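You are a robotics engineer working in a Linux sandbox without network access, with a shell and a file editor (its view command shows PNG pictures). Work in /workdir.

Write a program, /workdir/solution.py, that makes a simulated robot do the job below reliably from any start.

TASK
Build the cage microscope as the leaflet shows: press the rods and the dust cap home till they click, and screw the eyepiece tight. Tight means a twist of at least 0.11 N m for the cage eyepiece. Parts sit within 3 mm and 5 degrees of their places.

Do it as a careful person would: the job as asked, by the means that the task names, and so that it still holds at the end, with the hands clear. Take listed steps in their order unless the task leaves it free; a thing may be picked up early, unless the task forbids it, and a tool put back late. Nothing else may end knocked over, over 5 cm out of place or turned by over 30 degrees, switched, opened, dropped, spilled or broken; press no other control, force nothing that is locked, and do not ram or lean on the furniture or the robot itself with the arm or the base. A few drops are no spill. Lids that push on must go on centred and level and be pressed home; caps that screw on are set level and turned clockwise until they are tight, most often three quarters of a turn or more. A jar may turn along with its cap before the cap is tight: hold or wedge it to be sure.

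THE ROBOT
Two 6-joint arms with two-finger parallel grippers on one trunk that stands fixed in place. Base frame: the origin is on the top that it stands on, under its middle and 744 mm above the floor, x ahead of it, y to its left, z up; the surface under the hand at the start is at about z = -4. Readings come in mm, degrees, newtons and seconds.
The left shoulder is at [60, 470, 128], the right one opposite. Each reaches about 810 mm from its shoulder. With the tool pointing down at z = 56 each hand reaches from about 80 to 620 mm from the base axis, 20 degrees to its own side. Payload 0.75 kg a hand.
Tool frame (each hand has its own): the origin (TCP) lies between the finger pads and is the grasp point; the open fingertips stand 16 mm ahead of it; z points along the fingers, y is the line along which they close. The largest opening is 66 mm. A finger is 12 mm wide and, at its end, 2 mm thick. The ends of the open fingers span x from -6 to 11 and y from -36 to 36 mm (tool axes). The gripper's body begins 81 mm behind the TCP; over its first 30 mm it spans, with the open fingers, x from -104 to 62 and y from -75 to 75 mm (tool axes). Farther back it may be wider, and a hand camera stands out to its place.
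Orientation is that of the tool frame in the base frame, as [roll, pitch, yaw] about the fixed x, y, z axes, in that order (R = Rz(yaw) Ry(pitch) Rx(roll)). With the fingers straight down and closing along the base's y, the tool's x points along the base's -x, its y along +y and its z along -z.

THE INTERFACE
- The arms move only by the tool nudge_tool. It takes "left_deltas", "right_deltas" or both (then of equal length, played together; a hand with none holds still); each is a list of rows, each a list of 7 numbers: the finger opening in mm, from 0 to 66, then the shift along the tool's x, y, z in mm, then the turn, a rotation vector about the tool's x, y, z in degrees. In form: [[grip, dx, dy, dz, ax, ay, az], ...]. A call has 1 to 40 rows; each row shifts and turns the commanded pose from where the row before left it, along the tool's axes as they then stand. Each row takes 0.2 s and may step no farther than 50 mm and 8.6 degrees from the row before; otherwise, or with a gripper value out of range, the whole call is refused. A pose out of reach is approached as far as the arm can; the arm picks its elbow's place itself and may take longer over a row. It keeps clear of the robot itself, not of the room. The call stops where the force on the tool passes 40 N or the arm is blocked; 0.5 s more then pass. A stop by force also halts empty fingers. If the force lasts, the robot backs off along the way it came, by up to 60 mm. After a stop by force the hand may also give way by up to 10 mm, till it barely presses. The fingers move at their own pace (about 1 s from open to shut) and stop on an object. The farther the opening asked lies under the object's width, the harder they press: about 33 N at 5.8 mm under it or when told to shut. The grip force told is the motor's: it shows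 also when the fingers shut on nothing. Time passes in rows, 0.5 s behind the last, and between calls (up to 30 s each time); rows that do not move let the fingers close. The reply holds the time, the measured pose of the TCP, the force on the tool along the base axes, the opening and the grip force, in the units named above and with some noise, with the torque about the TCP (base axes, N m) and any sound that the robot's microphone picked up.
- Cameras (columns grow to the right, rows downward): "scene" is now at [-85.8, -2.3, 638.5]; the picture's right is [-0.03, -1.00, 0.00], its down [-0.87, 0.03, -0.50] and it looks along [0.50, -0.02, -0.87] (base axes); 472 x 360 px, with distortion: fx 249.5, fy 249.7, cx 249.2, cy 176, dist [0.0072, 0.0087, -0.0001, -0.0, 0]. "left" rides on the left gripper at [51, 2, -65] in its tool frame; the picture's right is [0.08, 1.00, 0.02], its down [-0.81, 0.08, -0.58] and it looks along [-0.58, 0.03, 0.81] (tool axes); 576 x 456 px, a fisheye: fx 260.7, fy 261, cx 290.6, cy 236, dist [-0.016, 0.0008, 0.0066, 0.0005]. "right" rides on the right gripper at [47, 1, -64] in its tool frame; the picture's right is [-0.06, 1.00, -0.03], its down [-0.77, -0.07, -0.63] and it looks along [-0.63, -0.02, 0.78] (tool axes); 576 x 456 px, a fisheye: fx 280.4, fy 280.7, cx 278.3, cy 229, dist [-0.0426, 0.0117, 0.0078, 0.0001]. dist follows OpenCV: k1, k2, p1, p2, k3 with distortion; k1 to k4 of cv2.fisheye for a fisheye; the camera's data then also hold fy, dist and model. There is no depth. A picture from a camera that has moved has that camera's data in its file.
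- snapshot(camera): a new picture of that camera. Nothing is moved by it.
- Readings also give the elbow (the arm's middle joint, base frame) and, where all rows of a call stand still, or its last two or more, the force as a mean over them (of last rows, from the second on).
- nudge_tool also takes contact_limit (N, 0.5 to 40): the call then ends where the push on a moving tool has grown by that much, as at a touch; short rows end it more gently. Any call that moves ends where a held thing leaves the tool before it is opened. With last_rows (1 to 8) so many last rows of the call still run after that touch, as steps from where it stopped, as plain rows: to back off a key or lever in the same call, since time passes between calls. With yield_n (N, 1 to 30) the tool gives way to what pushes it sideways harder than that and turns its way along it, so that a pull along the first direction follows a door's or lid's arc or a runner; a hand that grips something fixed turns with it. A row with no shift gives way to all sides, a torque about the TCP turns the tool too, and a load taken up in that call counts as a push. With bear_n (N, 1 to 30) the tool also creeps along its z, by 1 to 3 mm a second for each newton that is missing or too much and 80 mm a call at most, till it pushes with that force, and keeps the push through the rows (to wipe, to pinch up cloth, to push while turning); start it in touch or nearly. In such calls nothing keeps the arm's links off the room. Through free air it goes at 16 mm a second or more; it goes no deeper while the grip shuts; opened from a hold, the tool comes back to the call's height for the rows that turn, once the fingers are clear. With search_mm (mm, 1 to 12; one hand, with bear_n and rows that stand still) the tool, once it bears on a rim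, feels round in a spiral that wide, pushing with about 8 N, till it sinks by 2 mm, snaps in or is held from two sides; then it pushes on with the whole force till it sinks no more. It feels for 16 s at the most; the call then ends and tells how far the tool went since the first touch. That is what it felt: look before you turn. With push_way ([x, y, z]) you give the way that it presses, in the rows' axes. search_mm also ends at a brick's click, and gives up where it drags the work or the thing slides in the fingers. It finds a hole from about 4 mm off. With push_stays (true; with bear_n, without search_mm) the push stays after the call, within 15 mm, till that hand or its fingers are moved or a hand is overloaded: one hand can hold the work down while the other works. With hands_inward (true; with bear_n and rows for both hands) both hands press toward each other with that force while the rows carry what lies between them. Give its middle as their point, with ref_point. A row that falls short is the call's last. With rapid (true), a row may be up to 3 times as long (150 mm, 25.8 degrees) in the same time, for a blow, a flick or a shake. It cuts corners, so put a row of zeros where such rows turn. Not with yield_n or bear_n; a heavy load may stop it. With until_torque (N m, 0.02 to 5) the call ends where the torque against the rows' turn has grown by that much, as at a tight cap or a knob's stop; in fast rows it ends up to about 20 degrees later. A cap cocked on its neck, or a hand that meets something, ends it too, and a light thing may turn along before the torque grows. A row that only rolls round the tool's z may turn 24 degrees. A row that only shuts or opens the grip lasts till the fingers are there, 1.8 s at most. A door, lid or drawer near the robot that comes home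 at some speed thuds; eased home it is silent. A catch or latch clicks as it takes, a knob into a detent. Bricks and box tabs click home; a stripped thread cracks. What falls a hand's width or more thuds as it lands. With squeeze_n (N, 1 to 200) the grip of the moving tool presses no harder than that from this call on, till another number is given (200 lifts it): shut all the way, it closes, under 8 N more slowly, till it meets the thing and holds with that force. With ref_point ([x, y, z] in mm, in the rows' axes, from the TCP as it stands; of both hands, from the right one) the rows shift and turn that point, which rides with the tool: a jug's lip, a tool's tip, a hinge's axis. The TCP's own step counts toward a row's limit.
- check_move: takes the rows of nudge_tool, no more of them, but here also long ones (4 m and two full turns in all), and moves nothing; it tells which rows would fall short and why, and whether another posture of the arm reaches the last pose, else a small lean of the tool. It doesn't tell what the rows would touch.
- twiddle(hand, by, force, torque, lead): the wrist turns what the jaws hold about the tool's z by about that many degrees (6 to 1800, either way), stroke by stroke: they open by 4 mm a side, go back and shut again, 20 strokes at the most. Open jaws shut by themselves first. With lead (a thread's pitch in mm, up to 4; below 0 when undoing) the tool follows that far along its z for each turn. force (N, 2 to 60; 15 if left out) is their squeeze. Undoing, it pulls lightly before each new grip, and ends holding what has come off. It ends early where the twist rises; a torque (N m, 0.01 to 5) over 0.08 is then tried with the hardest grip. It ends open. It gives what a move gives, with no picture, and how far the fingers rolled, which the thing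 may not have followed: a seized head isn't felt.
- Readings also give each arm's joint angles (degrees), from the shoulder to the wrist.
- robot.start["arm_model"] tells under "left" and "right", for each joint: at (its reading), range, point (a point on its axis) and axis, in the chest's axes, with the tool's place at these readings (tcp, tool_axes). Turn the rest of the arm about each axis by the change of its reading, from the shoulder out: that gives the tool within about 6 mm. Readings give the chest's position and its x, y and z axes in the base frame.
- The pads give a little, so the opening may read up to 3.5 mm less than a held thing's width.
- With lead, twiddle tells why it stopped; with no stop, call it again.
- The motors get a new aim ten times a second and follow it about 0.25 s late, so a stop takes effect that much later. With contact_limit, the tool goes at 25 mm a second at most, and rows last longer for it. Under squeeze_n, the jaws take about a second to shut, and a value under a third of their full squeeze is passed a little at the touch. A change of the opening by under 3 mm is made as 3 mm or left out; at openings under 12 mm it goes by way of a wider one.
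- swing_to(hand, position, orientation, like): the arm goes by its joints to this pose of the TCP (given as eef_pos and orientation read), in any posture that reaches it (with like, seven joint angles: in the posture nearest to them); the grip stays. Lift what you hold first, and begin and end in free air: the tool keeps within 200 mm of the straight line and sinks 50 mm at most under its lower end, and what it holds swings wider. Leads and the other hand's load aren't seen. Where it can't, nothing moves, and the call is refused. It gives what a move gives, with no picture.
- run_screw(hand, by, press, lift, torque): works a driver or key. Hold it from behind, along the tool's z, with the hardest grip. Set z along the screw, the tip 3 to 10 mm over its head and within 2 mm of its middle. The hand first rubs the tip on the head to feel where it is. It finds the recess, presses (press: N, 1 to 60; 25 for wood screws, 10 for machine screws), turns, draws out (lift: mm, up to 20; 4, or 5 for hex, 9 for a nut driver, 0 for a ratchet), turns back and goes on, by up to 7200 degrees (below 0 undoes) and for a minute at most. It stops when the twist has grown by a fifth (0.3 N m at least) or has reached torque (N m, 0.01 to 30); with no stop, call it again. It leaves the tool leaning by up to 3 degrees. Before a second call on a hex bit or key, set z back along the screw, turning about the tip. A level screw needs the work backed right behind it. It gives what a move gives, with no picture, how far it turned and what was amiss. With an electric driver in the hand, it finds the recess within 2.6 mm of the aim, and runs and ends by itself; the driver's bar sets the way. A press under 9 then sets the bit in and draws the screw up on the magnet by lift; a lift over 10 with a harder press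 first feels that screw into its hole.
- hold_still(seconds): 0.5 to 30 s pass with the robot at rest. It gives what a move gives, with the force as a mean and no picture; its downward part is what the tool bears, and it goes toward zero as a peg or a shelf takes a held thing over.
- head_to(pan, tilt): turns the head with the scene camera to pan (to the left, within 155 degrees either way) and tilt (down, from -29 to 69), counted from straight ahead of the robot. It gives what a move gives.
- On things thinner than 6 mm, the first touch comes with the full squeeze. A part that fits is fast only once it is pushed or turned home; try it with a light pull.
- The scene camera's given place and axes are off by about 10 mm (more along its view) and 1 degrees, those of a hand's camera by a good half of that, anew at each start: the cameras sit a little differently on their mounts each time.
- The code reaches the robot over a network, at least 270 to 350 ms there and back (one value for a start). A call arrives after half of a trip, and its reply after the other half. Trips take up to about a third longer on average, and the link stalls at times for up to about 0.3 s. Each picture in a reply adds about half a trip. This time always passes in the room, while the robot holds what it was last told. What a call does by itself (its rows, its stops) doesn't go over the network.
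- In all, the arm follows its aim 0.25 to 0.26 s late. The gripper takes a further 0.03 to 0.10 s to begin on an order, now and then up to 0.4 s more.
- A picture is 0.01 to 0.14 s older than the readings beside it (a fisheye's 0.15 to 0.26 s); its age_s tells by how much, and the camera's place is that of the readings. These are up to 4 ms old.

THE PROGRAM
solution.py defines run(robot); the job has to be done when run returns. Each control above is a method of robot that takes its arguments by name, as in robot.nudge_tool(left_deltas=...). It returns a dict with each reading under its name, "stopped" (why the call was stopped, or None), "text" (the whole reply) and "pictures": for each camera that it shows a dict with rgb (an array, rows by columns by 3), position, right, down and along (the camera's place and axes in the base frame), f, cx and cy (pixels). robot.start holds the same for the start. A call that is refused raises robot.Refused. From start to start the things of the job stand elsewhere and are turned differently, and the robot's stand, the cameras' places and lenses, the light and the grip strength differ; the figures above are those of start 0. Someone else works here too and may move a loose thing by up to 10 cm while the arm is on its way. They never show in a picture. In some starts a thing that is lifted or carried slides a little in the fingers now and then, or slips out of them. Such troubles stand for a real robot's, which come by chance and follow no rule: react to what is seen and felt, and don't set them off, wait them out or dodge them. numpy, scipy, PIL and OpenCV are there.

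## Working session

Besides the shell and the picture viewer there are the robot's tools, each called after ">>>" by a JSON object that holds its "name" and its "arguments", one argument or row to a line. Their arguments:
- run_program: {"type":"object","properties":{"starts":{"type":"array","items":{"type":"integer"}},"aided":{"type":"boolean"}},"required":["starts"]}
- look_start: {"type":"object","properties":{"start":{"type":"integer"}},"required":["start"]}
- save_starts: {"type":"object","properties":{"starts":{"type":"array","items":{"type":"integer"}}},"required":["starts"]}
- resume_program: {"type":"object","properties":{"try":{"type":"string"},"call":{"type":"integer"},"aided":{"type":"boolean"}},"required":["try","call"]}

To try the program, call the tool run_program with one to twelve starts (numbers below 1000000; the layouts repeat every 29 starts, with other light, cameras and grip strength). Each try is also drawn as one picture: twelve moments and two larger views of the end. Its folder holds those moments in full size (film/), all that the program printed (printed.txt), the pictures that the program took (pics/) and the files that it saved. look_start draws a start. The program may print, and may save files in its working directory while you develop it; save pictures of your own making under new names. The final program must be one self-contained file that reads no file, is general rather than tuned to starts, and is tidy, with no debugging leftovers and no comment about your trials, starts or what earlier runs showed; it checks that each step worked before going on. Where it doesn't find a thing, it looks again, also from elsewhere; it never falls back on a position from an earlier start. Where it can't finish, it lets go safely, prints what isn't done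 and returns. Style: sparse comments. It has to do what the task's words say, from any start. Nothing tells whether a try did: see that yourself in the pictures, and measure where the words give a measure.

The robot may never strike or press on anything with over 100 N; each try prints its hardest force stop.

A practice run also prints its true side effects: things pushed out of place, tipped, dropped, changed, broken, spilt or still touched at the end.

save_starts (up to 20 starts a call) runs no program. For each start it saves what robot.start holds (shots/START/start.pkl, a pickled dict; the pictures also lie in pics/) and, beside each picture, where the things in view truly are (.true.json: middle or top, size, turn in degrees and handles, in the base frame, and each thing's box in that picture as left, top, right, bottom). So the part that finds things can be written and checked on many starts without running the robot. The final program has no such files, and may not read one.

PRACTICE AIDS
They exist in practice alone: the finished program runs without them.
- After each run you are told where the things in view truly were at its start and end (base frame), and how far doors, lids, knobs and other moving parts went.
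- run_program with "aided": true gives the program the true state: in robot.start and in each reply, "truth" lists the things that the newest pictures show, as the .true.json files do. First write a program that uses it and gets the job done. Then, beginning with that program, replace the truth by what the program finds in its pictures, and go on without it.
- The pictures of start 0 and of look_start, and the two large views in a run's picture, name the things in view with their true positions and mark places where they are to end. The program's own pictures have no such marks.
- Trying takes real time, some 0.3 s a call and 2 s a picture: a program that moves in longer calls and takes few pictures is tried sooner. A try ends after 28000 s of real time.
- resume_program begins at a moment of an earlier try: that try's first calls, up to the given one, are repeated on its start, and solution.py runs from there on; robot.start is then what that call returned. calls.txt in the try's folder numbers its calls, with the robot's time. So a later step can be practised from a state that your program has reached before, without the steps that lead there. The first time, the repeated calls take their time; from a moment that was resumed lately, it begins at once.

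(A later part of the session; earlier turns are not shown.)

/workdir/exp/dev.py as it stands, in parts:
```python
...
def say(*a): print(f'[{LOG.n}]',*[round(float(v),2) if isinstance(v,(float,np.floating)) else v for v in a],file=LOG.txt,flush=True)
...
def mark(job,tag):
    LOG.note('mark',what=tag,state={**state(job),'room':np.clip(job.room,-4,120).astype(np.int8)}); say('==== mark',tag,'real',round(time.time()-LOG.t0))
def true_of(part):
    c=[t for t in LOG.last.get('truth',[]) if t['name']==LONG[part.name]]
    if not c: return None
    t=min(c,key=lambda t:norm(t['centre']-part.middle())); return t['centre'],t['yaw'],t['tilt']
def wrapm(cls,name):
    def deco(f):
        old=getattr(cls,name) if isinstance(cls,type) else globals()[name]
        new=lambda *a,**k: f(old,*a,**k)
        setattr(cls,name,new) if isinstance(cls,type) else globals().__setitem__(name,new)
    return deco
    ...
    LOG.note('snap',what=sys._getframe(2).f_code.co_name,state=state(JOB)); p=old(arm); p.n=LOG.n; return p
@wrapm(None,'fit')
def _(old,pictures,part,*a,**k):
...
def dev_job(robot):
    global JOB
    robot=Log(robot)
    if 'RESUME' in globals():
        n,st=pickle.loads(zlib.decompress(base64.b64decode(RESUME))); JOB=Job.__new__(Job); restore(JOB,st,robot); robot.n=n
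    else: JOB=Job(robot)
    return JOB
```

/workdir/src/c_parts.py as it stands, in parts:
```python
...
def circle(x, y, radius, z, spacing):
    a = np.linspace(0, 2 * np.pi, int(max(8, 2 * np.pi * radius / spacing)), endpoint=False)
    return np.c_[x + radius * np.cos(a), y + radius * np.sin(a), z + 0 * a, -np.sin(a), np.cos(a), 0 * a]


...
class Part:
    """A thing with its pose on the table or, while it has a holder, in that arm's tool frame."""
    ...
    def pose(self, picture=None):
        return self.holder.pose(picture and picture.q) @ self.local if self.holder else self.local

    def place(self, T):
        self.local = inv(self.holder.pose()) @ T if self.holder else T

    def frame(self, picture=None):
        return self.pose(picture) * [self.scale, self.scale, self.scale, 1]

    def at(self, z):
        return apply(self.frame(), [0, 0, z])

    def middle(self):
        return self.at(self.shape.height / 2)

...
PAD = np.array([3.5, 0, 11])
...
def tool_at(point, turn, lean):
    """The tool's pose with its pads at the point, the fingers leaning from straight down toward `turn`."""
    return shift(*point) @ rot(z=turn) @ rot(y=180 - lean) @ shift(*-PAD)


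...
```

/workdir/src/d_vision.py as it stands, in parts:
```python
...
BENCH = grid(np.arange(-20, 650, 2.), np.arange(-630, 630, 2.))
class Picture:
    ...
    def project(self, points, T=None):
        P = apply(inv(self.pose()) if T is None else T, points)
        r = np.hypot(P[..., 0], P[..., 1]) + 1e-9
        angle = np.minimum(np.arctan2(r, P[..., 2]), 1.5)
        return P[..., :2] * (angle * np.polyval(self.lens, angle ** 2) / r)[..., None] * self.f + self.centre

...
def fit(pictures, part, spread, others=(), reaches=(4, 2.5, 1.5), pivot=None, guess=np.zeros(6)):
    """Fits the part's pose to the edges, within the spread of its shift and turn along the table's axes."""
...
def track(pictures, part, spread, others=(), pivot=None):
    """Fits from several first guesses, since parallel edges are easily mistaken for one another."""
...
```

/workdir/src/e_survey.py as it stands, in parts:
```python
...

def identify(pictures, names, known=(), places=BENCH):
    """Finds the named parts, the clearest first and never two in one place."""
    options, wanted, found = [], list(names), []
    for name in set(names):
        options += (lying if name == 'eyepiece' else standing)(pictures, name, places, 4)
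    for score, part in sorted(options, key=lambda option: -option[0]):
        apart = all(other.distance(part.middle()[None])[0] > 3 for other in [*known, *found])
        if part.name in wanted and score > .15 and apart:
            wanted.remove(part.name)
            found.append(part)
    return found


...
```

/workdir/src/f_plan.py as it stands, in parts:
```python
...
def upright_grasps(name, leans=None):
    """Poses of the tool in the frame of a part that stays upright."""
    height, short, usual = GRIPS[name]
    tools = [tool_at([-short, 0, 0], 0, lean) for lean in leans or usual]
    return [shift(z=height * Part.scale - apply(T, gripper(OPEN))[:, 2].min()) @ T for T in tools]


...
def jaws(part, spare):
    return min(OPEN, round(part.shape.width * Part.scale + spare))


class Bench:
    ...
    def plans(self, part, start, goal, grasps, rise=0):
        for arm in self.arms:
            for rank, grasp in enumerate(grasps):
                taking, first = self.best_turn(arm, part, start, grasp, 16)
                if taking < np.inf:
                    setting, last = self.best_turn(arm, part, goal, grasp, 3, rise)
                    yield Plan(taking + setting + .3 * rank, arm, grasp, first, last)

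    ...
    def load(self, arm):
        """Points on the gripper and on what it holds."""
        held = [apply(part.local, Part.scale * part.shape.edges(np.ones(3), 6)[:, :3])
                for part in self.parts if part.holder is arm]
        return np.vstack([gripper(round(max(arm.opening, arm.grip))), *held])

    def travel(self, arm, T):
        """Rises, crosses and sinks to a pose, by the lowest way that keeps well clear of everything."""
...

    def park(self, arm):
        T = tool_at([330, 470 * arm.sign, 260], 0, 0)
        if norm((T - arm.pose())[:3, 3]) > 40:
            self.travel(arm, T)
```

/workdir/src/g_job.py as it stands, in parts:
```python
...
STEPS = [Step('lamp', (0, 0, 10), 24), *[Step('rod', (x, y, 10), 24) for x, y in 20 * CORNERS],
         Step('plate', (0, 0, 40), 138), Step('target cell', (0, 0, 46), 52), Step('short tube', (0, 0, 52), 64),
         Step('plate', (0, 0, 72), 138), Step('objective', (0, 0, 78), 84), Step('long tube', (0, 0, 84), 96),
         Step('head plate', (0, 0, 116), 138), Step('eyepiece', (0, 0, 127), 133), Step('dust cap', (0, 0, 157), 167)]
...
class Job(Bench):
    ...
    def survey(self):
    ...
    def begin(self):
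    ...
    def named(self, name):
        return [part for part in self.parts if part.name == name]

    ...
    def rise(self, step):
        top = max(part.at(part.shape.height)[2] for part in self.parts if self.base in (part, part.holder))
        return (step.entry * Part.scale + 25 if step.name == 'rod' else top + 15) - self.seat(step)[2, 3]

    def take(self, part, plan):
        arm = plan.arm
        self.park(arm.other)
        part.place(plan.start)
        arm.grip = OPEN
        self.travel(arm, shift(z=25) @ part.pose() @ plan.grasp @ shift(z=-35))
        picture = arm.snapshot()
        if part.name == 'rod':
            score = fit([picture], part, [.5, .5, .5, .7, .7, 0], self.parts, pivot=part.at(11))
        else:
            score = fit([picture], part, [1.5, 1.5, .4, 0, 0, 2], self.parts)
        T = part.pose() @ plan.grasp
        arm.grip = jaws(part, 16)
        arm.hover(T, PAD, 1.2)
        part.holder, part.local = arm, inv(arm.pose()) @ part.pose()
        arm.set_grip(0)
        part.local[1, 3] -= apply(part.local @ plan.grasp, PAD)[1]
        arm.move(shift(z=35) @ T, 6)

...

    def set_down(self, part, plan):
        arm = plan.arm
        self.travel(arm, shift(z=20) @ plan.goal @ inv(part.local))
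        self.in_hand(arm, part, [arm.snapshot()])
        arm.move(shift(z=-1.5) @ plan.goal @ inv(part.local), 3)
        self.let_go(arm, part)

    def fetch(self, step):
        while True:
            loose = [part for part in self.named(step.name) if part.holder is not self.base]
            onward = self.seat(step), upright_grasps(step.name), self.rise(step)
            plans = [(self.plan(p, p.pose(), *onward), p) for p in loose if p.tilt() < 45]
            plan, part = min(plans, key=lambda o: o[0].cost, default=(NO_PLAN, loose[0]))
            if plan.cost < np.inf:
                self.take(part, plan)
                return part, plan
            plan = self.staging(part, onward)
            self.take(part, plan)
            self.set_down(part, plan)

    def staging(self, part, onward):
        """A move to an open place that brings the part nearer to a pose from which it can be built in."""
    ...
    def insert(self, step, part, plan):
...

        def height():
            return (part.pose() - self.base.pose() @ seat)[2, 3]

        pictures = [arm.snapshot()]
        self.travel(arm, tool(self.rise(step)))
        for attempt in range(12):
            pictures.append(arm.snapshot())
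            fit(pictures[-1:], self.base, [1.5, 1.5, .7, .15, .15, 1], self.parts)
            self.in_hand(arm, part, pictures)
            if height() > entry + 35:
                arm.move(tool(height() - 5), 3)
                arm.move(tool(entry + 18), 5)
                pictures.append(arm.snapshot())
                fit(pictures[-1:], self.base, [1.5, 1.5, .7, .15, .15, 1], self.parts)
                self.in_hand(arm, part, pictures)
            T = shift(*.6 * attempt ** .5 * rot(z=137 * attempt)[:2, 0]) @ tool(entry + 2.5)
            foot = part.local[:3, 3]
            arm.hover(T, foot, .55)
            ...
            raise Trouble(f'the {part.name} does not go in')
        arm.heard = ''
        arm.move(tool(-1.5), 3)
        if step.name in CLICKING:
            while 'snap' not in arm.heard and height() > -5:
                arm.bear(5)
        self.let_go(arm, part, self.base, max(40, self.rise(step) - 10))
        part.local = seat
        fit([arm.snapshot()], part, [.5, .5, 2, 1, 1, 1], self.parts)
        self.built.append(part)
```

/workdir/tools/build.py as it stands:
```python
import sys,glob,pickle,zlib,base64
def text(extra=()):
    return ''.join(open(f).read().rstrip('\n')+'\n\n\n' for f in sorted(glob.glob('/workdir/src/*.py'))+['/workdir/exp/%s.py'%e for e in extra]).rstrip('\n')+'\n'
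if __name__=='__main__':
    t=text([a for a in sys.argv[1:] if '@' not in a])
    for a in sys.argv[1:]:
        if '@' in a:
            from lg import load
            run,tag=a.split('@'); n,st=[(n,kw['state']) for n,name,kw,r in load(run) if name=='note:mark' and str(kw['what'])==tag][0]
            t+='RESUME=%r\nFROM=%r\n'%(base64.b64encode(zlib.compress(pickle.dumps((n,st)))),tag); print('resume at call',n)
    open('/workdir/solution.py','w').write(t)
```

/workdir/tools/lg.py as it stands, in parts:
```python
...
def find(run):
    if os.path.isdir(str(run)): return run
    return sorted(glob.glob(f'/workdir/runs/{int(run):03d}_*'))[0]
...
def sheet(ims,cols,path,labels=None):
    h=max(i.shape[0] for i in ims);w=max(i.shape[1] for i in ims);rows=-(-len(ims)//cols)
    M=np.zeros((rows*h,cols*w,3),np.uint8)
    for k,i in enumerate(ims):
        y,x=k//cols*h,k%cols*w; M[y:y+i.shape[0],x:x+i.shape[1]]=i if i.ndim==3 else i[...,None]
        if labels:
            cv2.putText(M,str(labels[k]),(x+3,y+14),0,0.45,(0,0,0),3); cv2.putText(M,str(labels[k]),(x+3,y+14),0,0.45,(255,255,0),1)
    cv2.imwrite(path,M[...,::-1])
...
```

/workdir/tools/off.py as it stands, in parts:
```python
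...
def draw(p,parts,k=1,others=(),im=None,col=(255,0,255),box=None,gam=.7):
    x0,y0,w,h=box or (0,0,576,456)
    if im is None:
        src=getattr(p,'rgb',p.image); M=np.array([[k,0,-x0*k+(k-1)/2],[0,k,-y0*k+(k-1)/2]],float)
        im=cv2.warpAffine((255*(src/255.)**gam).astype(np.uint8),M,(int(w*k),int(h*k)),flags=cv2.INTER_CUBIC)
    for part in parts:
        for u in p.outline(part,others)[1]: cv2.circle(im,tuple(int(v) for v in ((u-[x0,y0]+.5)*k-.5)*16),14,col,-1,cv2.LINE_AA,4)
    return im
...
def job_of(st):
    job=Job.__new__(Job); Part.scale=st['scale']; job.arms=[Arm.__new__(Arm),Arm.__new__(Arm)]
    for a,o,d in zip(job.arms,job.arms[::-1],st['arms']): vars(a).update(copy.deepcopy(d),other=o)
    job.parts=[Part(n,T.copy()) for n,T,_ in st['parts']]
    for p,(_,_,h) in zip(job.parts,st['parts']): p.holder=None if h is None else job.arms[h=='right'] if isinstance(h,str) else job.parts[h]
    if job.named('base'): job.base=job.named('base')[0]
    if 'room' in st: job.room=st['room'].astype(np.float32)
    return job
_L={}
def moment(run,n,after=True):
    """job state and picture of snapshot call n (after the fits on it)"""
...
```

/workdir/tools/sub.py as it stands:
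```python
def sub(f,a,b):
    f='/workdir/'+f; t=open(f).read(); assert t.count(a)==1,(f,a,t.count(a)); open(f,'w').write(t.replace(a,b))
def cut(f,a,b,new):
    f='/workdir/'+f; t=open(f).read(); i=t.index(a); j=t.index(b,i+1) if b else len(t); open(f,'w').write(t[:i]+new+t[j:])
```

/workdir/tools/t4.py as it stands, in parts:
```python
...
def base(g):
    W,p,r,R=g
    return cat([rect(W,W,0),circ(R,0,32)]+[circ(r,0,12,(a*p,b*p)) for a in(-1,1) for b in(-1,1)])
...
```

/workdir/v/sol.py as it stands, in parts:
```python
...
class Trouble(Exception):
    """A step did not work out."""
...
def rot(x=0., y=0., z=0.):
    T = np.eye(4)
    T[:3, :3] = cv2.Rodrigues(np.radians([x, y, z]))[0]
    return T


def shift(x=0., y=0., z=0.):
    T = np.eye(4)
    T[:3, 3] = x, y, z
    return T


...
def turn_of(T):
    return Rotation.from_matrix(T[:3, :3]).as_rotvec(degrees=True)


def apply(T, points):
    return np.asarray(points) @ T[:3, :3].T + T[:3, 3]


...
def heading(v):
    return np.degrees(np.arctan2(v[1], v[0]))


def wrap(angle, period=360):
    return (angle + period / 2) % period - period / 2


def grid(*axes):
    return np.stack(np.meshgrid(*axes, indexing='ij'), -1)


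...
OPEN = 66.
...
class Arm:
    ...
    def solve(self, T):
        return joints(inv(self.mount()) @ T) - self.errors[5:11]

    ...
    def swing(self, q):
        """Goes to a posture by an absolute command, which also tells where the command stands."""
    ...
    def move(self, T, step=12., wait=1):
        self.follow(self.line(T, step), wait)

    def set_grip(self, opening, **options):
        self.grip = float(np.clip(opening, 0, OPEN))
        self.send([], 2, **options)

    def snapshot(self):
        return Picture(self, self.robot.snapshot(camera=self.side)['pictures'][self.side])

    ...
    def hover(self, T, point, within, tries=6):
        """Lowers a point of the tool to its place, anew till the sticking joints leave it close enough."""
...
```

```bash
cd /workdir/tools && cat > /tmp/ed.py <<'E'
from sub import *
cut('src/f_plan.py','    def park(self, arm):',None,'''    def park(self, arm):
        T = tool_at([330, 470 * arm.sign, 260], 0, 0)
        if norm((T - arm.pose())[:3, 3]) > 40:
            self.travel(arm, T)

    def go(self, arm, T):
        self.park(arm.other)
        self.travel(arm, T)

    def views(self, point, lean, distance, count):
        """Pictures of a point, each from another side."""
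        options = [(arm, turn, tool_at(point, turn, lean) @ shift(z=-distance))
                   for arm in self.arms for turn in range(0, 360, 15)]
        options = [(self.risk(arm, T, OPEN), arm, turn, T) for arm, turn, T in options]
        for _ in range(count):
            risk, arm, turn, T = min(options, key=lambda o: o[0] + .01 * abs(o[1].solve(o[3]) - o[1].q).max())
            if risk == np.inf:
                return
            options = [o for o in options if abs(wrap(o[2] - turn)) > 40]
            self.go(arm, T)
            yield arm.snapshot()
''')
cut('src/g_job.py','    def take(self, part, plan):','    def set_down','''    def find(self, part):
        """Looks for a part around its last known place, then all over the table."""
        others, (x, y, _) = [other for other in self.parts if part not in (other, other.holder)], part.middle()
        near = grid(np.arange(x - 170, x + 170, 2), np.arange(y - 170, y + 170, 2))
        found = (identify(list(self.views([x, y, 0], 15, 170, 2)), [part.name], others, near, .3) or
                 identify(self.survey(), [part.name], others))
        if not found:
            raise Trouble(f'the {part.name} is not to be found')
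        part.local, part.holder = found[0].local, None

    def confirm(self, arm, part, pictures):
        pictures.append(arm.snapshot())
        if part.name == 'rod':
            score = 1.5 * track(pictures[-1:], part, [.5, .5, .5, .7, .7, 0], self.parts, part.at(11))
        else:
            score = track(pictures[-1:], part, [1.5, 1.5, .4, 0, 0, 2], self.parts)
        if score < .4:
            raise Trouble(f'the {part.name} is not where it was')

    def take(self, part, plan):
        arm, pictures = plan.arm, []
        part.place(plan.start)
        self.go(arm, shift(z=25) @ part.pose() @ plan.grasp @ shift(z=-35))
        self.confirm(arm, part, pictures)
        T = part.pose() @ plan.grasp
        arm.grip = jaws(part, 16)
        arm.hover(T, PAD, 1.2)
        self.confirm(arm, part, pictures)
        arm.set_grip(0)
        if abs(arm.opening + 1.2 - part.shape.width * Part.scale) > 3:
            raise Trouble(f'the fingers missed the {part.name}')
        part.holder, part.local = arm, inv(arm.pose()) @ part.pose()
        part.local[1, 3] -= apply(part.local @ plan.grasp, PAD)[1]
        arm.move(shift(z=35) @ T, 6)

    def let_go(self, arm, part, holder=None, rise=40):
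        arm.swing(arm.q)
        T = part.pose()
        arm.set_grip(jaws(part, 3))
        part.holder = holder
        part.place(T)
        arm.move(shift(z=rise) @ arm.pose(), 5)
        arm.grip = OPEN

    def in_hand(self, arm, part, pictures):
        return track(pictures, part, [.8, .8, .6, 1, 1, 1], self.parts, apply(arm.pose(), PAD))

''')
sub('src/e_survey.py','def identify(pictures, names, known=(), places=BENCH):','def identify(pictures, names, known=(), places=BENCH, least=.15):')
sub('src/e_survey.py','score > .15 and apart','score > least and apart')
cut('src/g_job.py',"        fit([arm.snapshot()], part, [.5, .5, 2, 1, 1, 1], self.parts)",None,'''
    def inspect(self, step, part):
        """Checks from the side that the part sits on its seat."""
        seat, pictures = part.local, []
        others = [other for other in self.parts if other is not part]
        self.base.local = shift(*self.base.local[:2, 3]) @ rot(z=heading(self.base.local[:, 0]))
        for picture in self.views(part.middle(), 35, 110, 3):
            pictures.append(picture)
            track(pictures, self.base, [1.5, 1.5, .3, 0, 0, 1], others)
            part.local = seat
            score = track(pictures, part, [.7, .7, 2, 1, 1, 1], self.parts)
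            off = inv(seat) @ part.local
            if score > .35 and norm(off[:3, 3]) < 2.2 and norm(turn_of(off)) < 4:
                return
        raise Trouble(f'the {part.name} does not sit right')

    def recover(self, part):
        for arm in self.arms:
            if arm.grip < OPEN and part.holder is not arm:
                arm.set_grip(jaws(part, 6))
                arm.move(shift(z=50) @ arm.pose(), 5)
                arm.grip = OPEN
        self.find(part)

    def carry_out(self, step):
        for attempt in range(3):
            try:
                part, plan = self.fetch(step)
                self.insert(step, part, plan)
                self.inspect(step, part)
                self.built.append(part)
                return
            except Trouble as trouble:
                say('TROUBLE', trouble)
                if self.wanted.holder: raise
                self.recover(self.wanted)
        raise Trouble(f'the {step.name} could not be put in')
''')
sub('src/g_job.py',"            if plan.cost < np.inf:\n                self.take","            self.wanted = part\n            if plan.cost < np.inf:\n                self.take")
sub('exp/dev.py',"@wrapm(None,'fit')","@wrapm(None,'track')")
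sub('src/g_job.py',"""            fit(pictures[-1:], self.base, [1.5, 1.5, .7, .15, .15, 1], self.parts)
            self.in_hand(arm, part, pictures)
            if""","""            track(pictures[-1:], self.base, [1.5, 1.5, .7, .15, .15, 1], self.parts)
            self.in_hand(arm, part, pictures)
            if""")
sub('src/g_job.py',"fit(pictures[-1:], self.base,","track(pictures[-1:], self.base,")
E
PYTHONPATH=. python3 /tmp/ed.py
cat > ../exp/e8.py <<'E'
def run(robot):
    job=dev_job(robot)
    if 'FROM' not in globals(): job.begin()
    try:
        for i,step in list(enumerate(STEPS))[int(globals().get('FROM',0)):12]:
            mark(job,i); job.carry_out(step); part=job.built[-1]; say('done',part.local[:3,3]/Part.scale,true_of(part),true_of(job.base))
        mark(job,12)
        part,plan=job.fetch(STEPS[12])
        mark(job,'held')
    except Exception: say(traceback.format_exc())
E
cat > g2.py <<'E'
from off import *
st=[kw['state'] for n,name,kw,r in load(19) if name=='note:mark'][-1]
job=job_of(st); step=STEPS[12]; part=job.named('eyepiece')[0]
t=time.time(); plan=job.staging(part,(job.seat(step), upright_grasps(step.name), job.rise(step))); print(plan,time.time()-t)
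for step in STEPS[5:12]:
  for part in job.named(step.name):
    if part.holder is None:
      t=time.time()
      for pl in job.plans(part,part.pose(),job.seat(step), upright_grasps(step.name), job.rise(step)): print(step.name,pl.cost,pl.arm.side,round(np.degrees(np.arctan2(pl.grasp[0,2],-pl.grasp[2,2]))),heading((inv(job.base.pose())@pl.goal)[:,0]),time.time()-t)
E
python3 g2.py
```

```text
Plan(cost=np.float64(5.881056093358357), arm=<sol.Arm object at 0x7f6db3c88440>, grasp=array([[-0.  ,  0.  , -1.  , 11.  ],
       [ 0.  ,  1.  ,  0.  ,  0.  ],
       [ 1.  ,  0.  , -0.  , 14.57],
       [ 0.  ,  0.  ,  0.  ,  1.  ]]), start=array([[  0.  ,  -0.77,   0.63, 523.12],
       [  0.  ,  -0.63,  -0.77, 178.75],
       [  1.  ,   0.  ,   0.  ,  15.27],
       [  0.  ,   0.  ,   0.  ,   1.  ]]), goal=array([[ -0.  ,   0.87,   0.5 , 149.93],
       [  0.  ,  -0.5 ,   0.87, -17.44],
       [  1.  ,   0.  ,   0.  ,  15.28],
       [  0.  ,   0.  ,   0.  ,   1.  ]])) 1.7361907958984375
long tube inf left 45 119.99999999999999 0.08861017227172852
long tube 9.772354884687513 left 52 135.0 0.17520785331726074
long tube inf right 45 -1.4257805793883998e-15 0.2867550849914551
long tube 8.35777019882752 right 52 -45.00000000000001 0.38364529609680176
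long tube 7.977097300934699 right 0 -1.4257805793883998e-15 0.5420422554016113
head plate 5.341438154117272 left 15 180.0 0.01582956314086914
head plate 5.179363402915725 left 30 180.0 0.028754234313964844
head plate 8.798038851691949 left 42 180.0 0.04135322570800781
head plate 4.05244993552378 right 0 -1.4257805793883998e-15 0.06974220275878906
head plate 4.273616057033538 right 15 -1.4257805793883998e-15 0.09619736671447754
head plate 5.307383438946822 right 30 -1.4257805793883998e-15 0.11928939819335938
head plate 6.902079118594839 right 42 -90.00000000000001 0.14195752143859863
```

```bash
cd /workdir && python3 tools/build.py dev e8 && python3 -c "import solution"
```

```text
(no output)
```

>>> {"name": "run_program", "arguments": {
  "starts": [0,2,3,4,5],
  "aided": true
}}

```text
start 0: the program ran to its end; ended at 1478 s after 812 calls; force stops 0; side effects: none; picture: runs/020_start0/film.png
truly, at the start (base frame, mm): cage base middle [292.0, -13.0, 9.0], turned 78.0 degrees; lamp puck middle [513.0, -328.0, 12.0], turned 165.0 degrees; cage plate middle [130.0, -213.0, 3.0], turned 85.0 degrees; target cell middle [173.0, -55.0, 6.0], turned 25.0 degrees; short spacer tube middle [480.0, 37.0, 7.0], turned -81.0 degrees; cage plate middle [209.0, -318.0, 3.0], turned 131.0 degrees; objective cell middle [404.0, 14.0, 6.0], turned -140.0 degrees; long spacer tube middle [324.0, -186.0, 13.0], turned -116.0 degrees; head plate middle [206.0, -151.0, 5.0], turned 122.0 degrees; cage rod middle [205.0, 215.0, 67.0], turned -163.0 degrees; cage rod middle [239.0, 184.0, 67.0], turned 69.0 degrees; cage rod middle [274.0, 153.0, 67.0], turned 59.0 degrees; cage rod middle [309.0, 122.0, 67.0], turned 88.0 degrees; cage eyepiece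 middle [534.0, 163.0, 12.0], turned -51.0 degrees; dust cap middle [428.0, -236.0, 4.0], turned 103.0 degrees; rod stand middle [257.0, 168.0, 11.0], turned -132.0 degrees
truly, at the end (base frame, mm): cage base middle [292.0, -13.0, 9.0], turned 78.0 degrees; lamp puck middle [292.0, -12.0, 22.0], turned -177.0 degrees; cage plate middle [292.0, -13.0, 44.0], turned -102.0 degrees; short spacer tube middle [291.0, -14.0, 61.0], turned -162.0 degrees; cage plate middle [292.0, -12.0, 77.0], turned -102.0 degrees; long spacer tube middle [291.0, -13.0, 100.0], turned 140.0 degrees; head plate middle [292.0, -13.0, 125.0], turned 168.0 degrees; cage rod middle [308.0, -37.0, 73.0], turned 173.0 degrees; cage rod middle [268.0, -29.0, 73.0], turned 164.0 degrees; cage rod middle [276.0, 12.0, 73.0], turned -168.0 degrees; cage eyepiece middle [480.0, 229.0, 12.0], turned -138.0 degrees; dust cap middle [428.0, -236.0, 4.0], turned 103.0 degrees; phase plate middle [433.0, 355.0, 25.0], turned -51.0 degrees; phase plate stand middle [433.0, 355.0, 5.0], turned -51.0 degrees; beam splitter cube middle [348.0, 366.0, 10.0], turned -61.0 degrees; rod stand middle [257.0, 168.0, 11.0], turned -132.0 degrees

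start 2: the program ran to its end; ended at 614 s after 323 calls; force stops 0; side effects: wj rod3 is still touched; picture: runs/020_start2/film.png
truly, at the start (base frame, mm): cage base middle [280.0, 17.0, 7.0], turned 178.0 degrees; lamp puck middle [287.0, -266.0, 10.0], turned 168.0 degrees; cage plate middle [408.0, -70.0, 1.0], turned -89.0 degrees; target cell middle [382.0, 240.0, 4.0], turned -116.0 degrees; short spacer tube middle [374.0, -131.0, 5.0], turned 148.0 degrees; cage plate middle [483.0, 119.0, 1.0], turned 46.0 degrees; objective cell middle [458.0, 335.0, 4.0], turned 54.0 degrees; long spacer tube middle [218.0, -223.0, 11.0], turned 34.0 degrees; head plate middle [363.0, -249.0, 4.0], turned 35.0 degrees; cage rod middle [233.0, 185.0, 65.0], turned -53.0 degrees; cage rod middle [279.0, 175.0, 65.0], turned -99.0 degrees; cage rod middle [324.0, 166.0, 65.0], turned -101.0 degrees; cage rod middle [369.0, 156.0, 65.0], turned -144.0 degrees; cage eyepiece middle [314.0, 323.0, 10.0], turned 76.0 degrees; dust cap middle [302.0, 237.0, 2.0], turned 87.0 degrees; cage parts tray middle [547.0, -447.0, 11.0], turned -114.0 degrees
truly, at the end (base frame, mm): cage base middle [280.0, 17.0, 7.0], turned 178.0 degrees; lamp puck middle [279.0, 17.0, 21.0], turned -14.0 degrees; cage plate middle [408.0, -70.0, 1.0], turned -89.0 degrees; target cell middle [382.0, 240.0, 4.0], turned -116.0 degrees; short spacer tube middle [374.0, -131.0, 5.0], turned 148.0 degrees; cage plate middle [483.0, 119.0, 1.0], turned 46.0 degrees; objective cell middle [458.0, 335.0, 4.0], turned 54.0 degrees; long spacer tube middle [218.0, -223.0, 11.0], turned 34.0 degrees; head plate middle [363.0, -249.0, 4.0], turned 35.0 degrees; cage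 rod middle [233.0, 185.0, 65.0], turned -53.0 degrees; cage rod middle [279.0, 175.0, 65.0], turned -99.0 degrees; cage rod middle [258.0, 3.0, 103.0], turned -172.0 degrees; cage rod middle [260.0, 39.0, 71.0], turned -72.0 degrees; cage eyepiece middle [314.0, 323.0, 10.0], turned 76.0 degrees; dust cap middle [302.0, 237.0, 2.0], turned 87.0 degrees; rod stand middle [301.0, 171.0, 9.0], turned -102.0 degrees

start 3: the program ran to its end; ended at 1265 s after 644 calls; force stops 0; side effects: wj eyepiece is still touched; picture: runs/020_start3/film.png
truly, at the start (base frame, mm): cage base middle [269.0, -130.0, 9.0], turned 89.0 degrees; lamp puck middle [173.0, -29.0, 12.0], turned -124.0 degrees; cage plate middle [374.0, -23.0, 3.0], turned -94.0 degrees; target cell middle [437.0, 172.0, 6.0], turned -100.0 degrees; short spacer tube middle [357.0, -232.0, 7.0], turned 175.0 degrees; cage plate middle [194.0, -258.0, 3.0], turned -100.0 degrees; objective cell middle [127.0, -183.0, 6.0], turned -92.0 degrees; long spacer tube middle [462.0, -119.0, 13.0], turned 57.0 degrees; head plate middle [224.0, -349.0, 6.0], turned 12.0 degrees; cage rod middle [266.0, 128.0, 67.0], turned -107.0 degrees; cage rod middle [306.0, 105.0, 68.0], turned -122.0 degrees; cage rod middle [347.0, 79.0, 68.0], turned -96.0 degrees; cage rod middle [385.0, 55.0, 68.0], turned -122.0 degrees; cage eyepiece middle [402.0, -140.0, 12.0], turned -163.0 degrees; dust cap middle [180.0, 106.0, 4.0], turned -174.0 degrees; rod stand middle [326.0, 90.0, 11.0], turned -122.0 degrees
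truly, at the end (base frame, mm): cage base middle [269.0, -130.0, 9.0], turned 89.0 degrees; lamp puck middle [269.0, -130.0, 23.0], turned -19.0 degrees; cage plate middle [270.0, -130.0, 78.0], turned -1.0 degrees; short spacer tube middle [268.0, -129.0, 61.0], turned -141.0 degrees; cage plate middle [270.0, -130.0, 45.0], turned -91.0 degrees; long spacer tube middle [270.0, -130.0, 101.0], turned -138.0 degrees; head plate middle [269.0, -130.0, 126.0], turned 0.0 degrees; cage rod middle [290.0, -109.0, 74.0], turned 135.0 degrees; cage rod middle [249.0, -109.0, 74.0], turned -134.0 degrees; cage rod middle [248.0, -151.0, 74.0], turned -31.0 degrees; cage eyepiece middle [193.0, 0.0, 53.0], turned 4.0 degrees; dust cap middle [180.0, 106.0, 4.0], turned -174.0 degrees; rod stand middle [326.0, 90.0, 11.0], turned -122.0 degrees; steering mirror middle [283.0, 398.0, 43.0], turned -92.0 degrees; expander lens middle [340.0, 396.0, 43.0], turned -92.0 degrees; cube platform middle [400.0, 393.0, 31.0], turned -92.0 degrees

start 4: the program ran to its end; ended at 2184 s after 1249 calls; force stops 0; side effects: wj eyepiece is still touched; picture: runs/020_start4/film.png
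truly, at the start (base frame, mm): cage base middle [207.0, -40.0, 5.0], turned 50.0 degrees; lamp puck middle [103.0, -260.0, 8.0], turned 94.0 degrees; cage plate middle [392.0, -23.0, -1.0], turned -102.0 degrees; target cell middle [461.0, 15.0, 2.0], turned 153.0 degrees; short spacer tube middle [182.0, -143.0, 3.0], turned 33.0 degrees; cage plate middle [351.0, -280.0, -1.0], turned 116.0 degrees; objective cell middle [187.0, 328.0, 2.0], turned -108.0 degrees; long spacer tube middle [436.0, 86.0, 9.0], turned -90.0 degrees; head plate middle [459.0, 230.0, 1.0], turned 69.0 degrees; cage rod middle [233.0, 130.0, 62.0], turned -70.0 degrees; cage rod middle [275.0, 123.0, 62.0], turned -132.0 degrees; cage rod middle [323.0, 121.0, 62.0], turned -82.0 degrees; cage rod middle [370.0, 118.0, 62.0], turned -94.0 degrees; cage eyepiece middle [358.0, -85.0, 8.0], turned -26.0 degrees; dust cap middle [194.0, -336.0, 0.0], turned 152.0 degrees; rod stand middle [301.0, 123.0, 7.0], turned -94.0 degrees
truly, at the end (base frame, mm): cage base middle [207.0, -40.0, 5.0], turned 50.0 degrees; lamp puck middle [207.0, -41.0, 18.0], turned 84.0 degrees; cage plate middle [207.0, -40.0, 72.0], turned -131.0 degrees; cage plate middle [206.0, -40.0, 39.0], turned -40.0 degrees; long spacer tube middle [207.0, -40.0, 95.0], turned 144.0 degrees; head plate middle [207.0, -39.0, 120.0], turned 140.0 degrees; cage rod middle [236.0, -38.0, 68.0], turned 42.0 degrees; cage rod middle [209.0, -69.0, 68.0], turned -1.0 degrees; cage rod middle [178.0, -42.0, 68.0], turned -58.0 degrees; cage rod middle [204.0, -11.0, 68.0], turned -52.0 degrees; cage eyepiece middle [368.0, -54.0, 47.0], turned -73.0 degrees; dust cap middle [194.0, -336.0, 0.0], turned 152.0 degrees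; rod stand middle [301.0, 123.0, 7.0], turned -94.0 degrees; expander lens middle [334.0, 467.0, 40.0], turned -98.0 degrees; steering mirror middle [276.0, 474.0, 40.0], turned -98.0 degrees; cube platform middle [395.0, 458.0, 28.0], turned -98.0 degrees

start 5: the program ran to its end; ended at 995 s after 524 calls; force stops 0; side effects: none; picture: runs/020_start5/film.png
truly, at the start (base frame, mm): cage base middle [433.0, -151.0, 7.0], turned -173.0 degrees; lamp puck middle [188.0, 52.0, 10.0], turned -177.0 degrees; cage plate middle [328.0, -235.0, 1.0], turned 165.0 degrees; target cell middle [274.0, -128.0, 4.0], turned 25.0 degrees; short spacer tube middle [368.0, -332.0, 5.0], turned -146.0 degrees; cage plate middle [450.0, 147.0, 1.0], turned -128.0 degrees; objective cell middle [272.0, 118.0, 4.0], turned 28.0 degrees; long spacer tube middle [354.0, -487.0, 11.0], turned -104.0 degrees; head plate middle [458.0, -365.0, 4.0], turned -75.0 degrees; cage rod middle [280.0, 22.0, 61.0], turned 85.0 degrees; cage rod middle [324.0, 17.0, 61.0], turned 143.0 degrees; cage rod middle [367.0, 15.0, 61.0], turned 150.0 degrees; cage rod middle [410.0, 12.0, 61.0], turned -108.0 degrees; cage eyepiece middle [567.0, -428.0, 10.0], turned -143.0 degrees; dust cap middle [170.0, -287.0, 2.0], turned 97.0 degrees; rod stand middle [346.0, 16.0, 9.0], turned -93.0 degrees
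truly, at the end (base frame, mm): cage base middle [433.0, -151.0, 7.0], turned -173.0 degrees; cage plate middle [433.0, -151.0, 39.0], turned -83.0 degrees; short spacer tube middle [433.0, -151.0, 55.0], turned -115.0 degrees; cage plate middle [432.0, -151.0, 70.0], turned -83.0 degrees; objective cell middle [432.0, -152.0, 79.0], turned 153.0 degrees; long spacer tube middle [433.0, -152.0, 91.0], turned -37.0 degrees; head plate middle [433.0, -151.0, 115.0], turned -83.0 degrees; cage rod middle [449.0, -130.0, 66.0], turned 67.0 degrees; cage rod middle [411.0, -134.0, 66.0], turned 109.0 degrees; cage rod middle [416.0, -172.0, 66.0], turned -174.0 degrees; cage rod middle [454.0, -168.0, 66.0], turned -70.0 degrees; cage eyepiece middle [567.0, -428.0, 10.0], turned -143.0 degrees; dust cap middle [170.0, -287.0, 2.0], turned 97.0 degrees; steering mirror middle [312.0, 390.0, 40.0], turned -86.0 degrees; expander lens middle [367.0, 394.0, 40.0], turned -86.0 degrees; cube platform middle [424.0, 398.0, 28.0], turned -86.0 degrees
```

```bash
cd /workdir; for s in 0 2 3 4 5; do echo "== $s"; grep -E "TROUBLE|Trouble|Error|mark" runs/020_start$s/dev.txt | sed 's/==== mark//; s/ real /:/' | tr '\n' ' ' | cut -c1-700; echo; done; for s in 0 5; do grep -A30 "mark 12" runs/020_start$s/dev.txt | cut -c1-200 | grep -v "^ "; done
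```

```text
== 0
[71]  0:226 [112]  1:275 [156]  2:324 [200]  3:375 [293]  4:468 [345]  5:523 [390]  6:579 [440]  7:632 [499]  8:699 [639]  9:880 [644] TROUBLE the objective is not where it was [703]  10:953 [749]  11:1016 [786]  12:1060     raise Trouble(self.reply['stopped']) <run_path>.Trouble: stopped in row 8 (left hand): the held thing left the tool; the commanded pose is now the measured one 

== 2
[67]  0:217 [103]  1:263 [161]  2:325 [323] TROUBLE the rod does not go in     mark(job,i); job.carry_out(step); part=job.built[-1]; say('done',part.local[:3,3]/Part.scale,true_of(part),true_of(job.base))     raise Trouble(f'the {part.name} does not go in') <run_path>.Trouble: the rod does not go in 

== 3
[64]  0:218 [105]  1:272 [150]  2:316 [196]  3:368 [229]  4:402 [272]  5:450 [323]  6:510 [367]  7:560 [412]  8:614 [446]  9:658 [487]  10:710 [543]  11:774 [579]  12:823 [644]  held:913 

== 4
[70]  0:219 [103]  1:261 [251]  2:406 [430]  3:582 [571]  4:724 [615]  5:773 [651]  6:831 [703]  7:890 [757]  8:962 [815]  9:1048 [822] TROUBLE the objective is not where it was [1128]  10:1609 [1172]  11:1672 [1209]  12:1726 [1249]  held:1779 

== 5
[67]  0:208 [105]  1:257 [140]  2:297 [178]  3:339 [212]  4:376 [257]  5:424 [295]  6:469 [332]  7:512 [374]  8:558 [407]  9:600 [449]  10:651 [492]  11:707 [524]  12:745 IndexError: list index out of range 

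[786] ==== mark 12 real 1060
[786] take eyepiece left cost 11.54 lean -84 [ -35.   56.   38.    5.   91. -163.] [-80.  30.  88.  -1.  58.  44.] to [140. -17.  15.]
[793] fit eyepiece  0.76 [0.98 0.71 1.9 ] [-0.   -0.   -0.17]
[808] hover [-0.2  0.1 -0. ] [0.47 0.74 0.21] 15
[809] fit eyepiece  0.69 [ 0.3  -0.3   0.18] [-0.   -0.   -0.05]
[811] opening 29.8 width 30.61
[812]    ! nudge_tool {'stopped': 'stopped in row 8 (left hand): the held thing left the tool; the commanded pose is now the measured one', 'heard': 'thud', 'stopped in row 8 (left hand)': 'the held t
[812] Traceback (most recent call last):
<run_path>.Trouble: stopped in row 8 (left hand): the held thing left the tool; the commanded pose is now the measured one

[524] ==== mark 12 real 745
[524] Traceback (most recent call last):
IndexError: list index out of range
```

```bash
cd /workdir && grep -A60 "mark 2" runs/020_start2/dev.txt | cut -c1-160 | grep -v "^ "
```

```text
[161] ==== mark 2 real 325
[161] take rod left cost 0.21 lean 0 [-49.  10.  96.  -0.  72. -36.] [-68.  33.  59.  -0.  86.  26.] to [256.  -1.  10.]
[169] fit rod  0.8 [ 0.15  0.48 -0.15] [0.04 0.17 0.  ]
[174] hover [0.45 0.37 0.64] [-0.21  0.08 -0.39] 5
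[175] fit rod  0.66 [ 0.13  0.1  -0.42] [0.05 0.18 0.  ]
[177] opening 4.8 width 6.14
[183] fit base  0.92 [ 0.38 -0.81  0.39] [ 0.27 -0.12 -0.06]
[183] fit rod held 0.72 [-0.09 -0.92 -0.03] [-0.44  0.1   0.  ]
[198] hover [0.   0.42 0.39] [ 0.16 -0.07  0.03] 15
[199]   sink rod [-19.76  19.58  24.6 ] ([259.0, -1.0, 85.0], -175.0, 0) [ 3.6 -9.3  5.6]
[200]   move rod [-19.39  19.9   40.17] ([259.0, -1.0, 101.0], -175.0, 1) [-5.   9.5 -3. ]
[201] fit base  0.92 [-0.22 -0.06  0.16] [ 0.06  0.01 -0.05]
[201] fit rod held 0.71 [ 0.54 -4.11 -0.18] [-1.66 -0.14 -0.01]
[206] hover [-0.39  0.2   0.05] [-0.14  0.08  0.07] 5
[207]   sink rod [-20.36  20.56  24.18] ([257.0, 1.0, 85.0], -175.0, 2) [ 3.5 -9.6  4.3]
[208]   move rod [-19.37  20.91  40.63] ([257.0, 1.0, 102.0], -175.0, 3) [-4.5 10.4 -4.4]
[209] fit base  0.92 [-0.11  0.07 -0.15] [0.02 0.05 0.1 ]
[209] fit rod held 0.7 [ 0.2  -1.78 -0.4 ] [-0.66 -0.12 -0.  ]
[214] hover [ 0.36 -0.25  0.75] [0.09 0.05 0.08] 5
[215]   sink rod [-21.09  19.32  23.61] ([258.0, 1.0, 85.0], -175.0, 3) [ 4.4 -9.9  4.9]
[216]   move rod [-19.26  20.01  40.38] ([258.0, 2.0, 103.0], -175.0, 4) [-4.  10.4 -4. ]
[217] fit base  0.91 [ 0.31 -0.07 -0.18] [ 0.01 -0.07 -0.13]
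[217] fit rod held 0.72 [-0.   -0.64 -0.23] [-0.19  0.   -0.  ]
[227] hover [-0.13  0.27  0.44] [-0.02 -0.08 -0.1 ] 10
[228]   sink rod [-19.08  19.6   23.78] ([258.0, 4.0, 85.0], -175.0, 3) [ 3.8 -9.1  4. ]
[229]   move rod [-19.57  20.45  40.37] ([258.0, 3.0, 102.0], -175.0, 4) [-4.8 10.6 -3.2]
[230] fit base  0.91 [-0.17 -0.01  0.44] [0.02 0.03 0.  ]
[230] fit rod held 0.71 [ 0.06  2.17 -0.06] [ 0.94 -0.11 -0.  ]
[240] hover [ 0.16 -0.2   1.17] [ 0.01  0.03 -0.01] 10
[241]   sink rod [-21.18  20.56  23.45] ([257.0, 0.0, 85.0], -175.0, 3) [ 4.1 -9.   6.3]
[242]   move rod [-19.02  20.28  40.4 ] ([258.0, 2.0, 103.0], -175.0, 3) [-5.3 10.9 -3.1]
[243] fit base  0.91 [-0.03  0.13 -0.11] [-0.06 -0.01  0.1 ]
[243] fit rod held 0.7 [-0.01  0.86 -0.21] [0.49 0.09 0.  ]
[253] hover [0.01 0.25 0.5 ] [ 0.25  0.05 -0.01] 10
[254]   sink rod [-21.04  18.27  23.26] ([260.0, 0.0, 85.0], -174.0, 2) [ 3.5 -9.3  5.4]
[255]   move rod [-19.39  19.64  39.79] ([258.0, 2.0, 102.0], -174.0, 3) [-4.1 11.2 -4.4]
[256] fit base  0.91 [ 0.07 -0.05 -0.26] [0.05 0.03 0.04]
[256] fit rod held 0.71 [-0.03 -1.75 -0.3 ] [-0.64 -0.01 -0.  ]
[266] hover [-0.59  0.08  0.06] [ 0.26 -0.04 -0.05] 10
[267]   sink rod [-18.3   21.2   23.12] ([257.0, 4.0, 85.0], -174.0, 3) [ 4.8 -9.4  3.7]
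[268]   move rod [-19.49  20.14  40.75] ([258.0, 2.0, 103.0], -174.0, 3) [-3.3 10.8 -3.3]
[269] fit base  0.9 [-0.13  0.01  0.17] [-0.02 -0.07 -0.08]
[269] fit rod held 0.72 [ 0.04  1.29 -0.08] [ 0.57 -0.04 -0.  ]
[274] hover [0.17 0.04 0.13] [0.26 0.02 0.03] 5
[275]   sink rod [-20.93  20.76  23.03] ([257.0, 1.0, 85.0], -174.0, 3) [ 4.3 -9.7  3.6]
[276]   glide rod [-21.48  20.45  23.  ] ([257.0, 1.0, 85.0], -174.0, 3) [ 4.5 -9.5  4.8]
[277]   move rod [-19.97  19.85  40.61] ([258.0, 2.0, 104.0], -174.0, 3) [-4.3 11.3 -3.7]
[278] fit base  0.9 [ 0.14  0.06 -0.13] [-0.03 -0.02  0.01]
[278] fit rod held 0.73 [-0.1   0.86 -0.22] [0.51 0.05 0.  ]
[288] hover [0.52 0.09 0.2 ] [-0.13 -0.03  0.01] 10
[289]   sink rod [-19.71  17.95  22.89] ([260.0, 3.0, 85.0], -174.0, 2) [ 3.7 -8.8  3.3]
[290]   glide rod [-20.27  17.64  22.86] ([260.0, 3.0, 85.0], -174.0, 2) [ 2.6 -8.9  5.8]
[291]   move rod [-19.19  20.34  41.11] ([258.0, 3.0, 104.0], -174.0, 3) [-2.6  9.9 -4.5]
[292] fit base  0.91 [-0.2  -0.14 -0.  ] [-0.03  0.03 -0.02]
[292] fit rod held 0.72 [ 0.22 -2.14 -0.24] [-0.82 -0.04  0.  ]
[297] hover [-0.44 -0.17 -0.36] [-0.1   0.14 -0.07] 5
[298]   sink rod [-19.55  21.96  22.54] ([256.0, 4.0, 85.0], -174.0, 3) [  4.1 -10.    3.8]
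[299]   glide rod [-19.72  21.86  22.52] ([256.0, 4.0, 85.0], -174.0, 3) [ 1.9 -5.   2.8]
[300]   move rod [-20.13  20.5   40.86] ([258.0, 3.0, 104.0], -174.0, 4) [-4.1 10.3 -4.2]
[301] fit base  0.89 [0.17 0.04 0.04] [ 0.06 -0.03 -0.03]
[301] fit rod held 0.71 [ 0.07  2.08 -0.09] [ 0.97 -0.02  0.  ]
```

```bash
cd /workdir/tools && cat > g3.py <<'E'
# zoom on the held part's point z: g3.py RUN n,n,.. z half k
from off import *
run=sys.argv[1]; ns=[int(v) for v in sys.argv[2].split(',')]; z=float(sys.argv[3]); h=int(sys.argv[4]); k=float(sys.argv[5])
a,b=[],[]
for n in ns:
    job,p=moment(run,n); part=[x for x in job.parts if x.holder in job.arms][0]
    u=p.project(apply(part.frame(p),[0,0,z])); box=(u[0]-h,u[1]-h,2*h,2*h)
    a.append(draw(p,job.parts,k,job.parts,box=box,gam=1)); b.append(draw(p,[],k,box=box,gam=1))
sheet(a+b,len(ns),'/workdir/v/a.png',ns+ns)
E
python3 g3.py ../runs/020_start2 178,183,201,209 10 22 7
```

```text
(no output)
```

View /workdir/v/a.png

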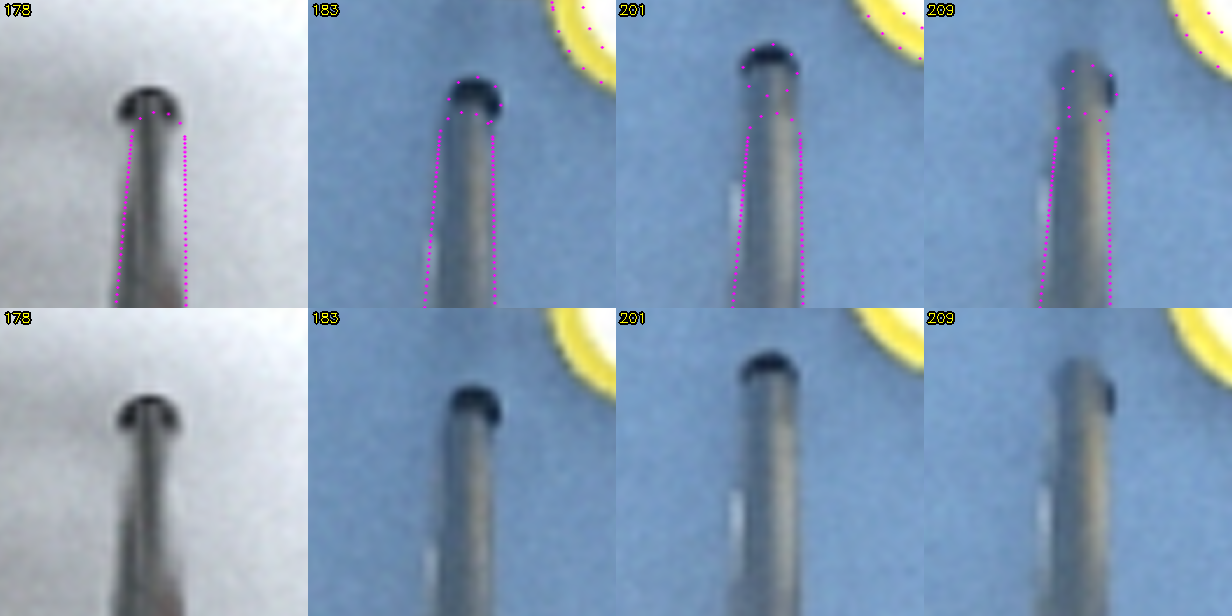

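```bash
cd /workdir/tools && cat > g4.py <<'E'
from off import *
ims=[];lab=[]
for s in (0,2,3,4,5):
    run=f'/workdir/runs/020_start{s}'; L=load(run)
    ns=[n+1 for n,name,kw,r in L if name=='note:snap' and any(p[0]=='rod' and isinstance(p[2],str) for p in kw['state']['parts'])]
    for n in ns[:16]:
        job,p=moment(run,n); part=[x for x in job.parts if x.holder in job.arms][0]
        u=p.project(apply(part.frame(p),[0,0,2])); h=18; k=4; box=(u[0]-h,u[1]-h,2*h,2*h)
        im=draw(p,[],k,box=box,gam=1); cv2.circle(im,(h*k,h*k),1,(255,0,255),-1); ims.append(im); lab.append(f'{s}:{n}')
    import off; off._L.clear()
sheet(ims,9,'/workdir/v/a.png',lab)
E
python3 g4.py; cd ..; for s in 0 3 4 5; do echo == $s; grep -E "sink|mark" runs/020_start$s/dev.txt | awk '/mark/{printf "\n%s: ",$4} /sink/{printf "*"}' | tr '\n' ' '; echo; done
```

```text
== 0
 0: * 1: * 2: * 3: *** 4: * 5: * 6: * 7: * 8: ******** 9: * 10: * 11: * 12: 
== 3
 0: * 1: * 2: * 3: * 4: * 5: * 6: * 7: * 8: * 9: * 10: * 11: * 12:  held: 
== 4
 0: * 1: ******* 2: ********* 3: ******* 4: * 5: * 6: * 7: * 8: * 9: ********* 10: * 11: * 12:  held: 
== 5
 0: * 1: * 2: * 3: * 4: * 5: * 6: * 7: * 8: * 9: * 10: * 11: * 12: 
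```

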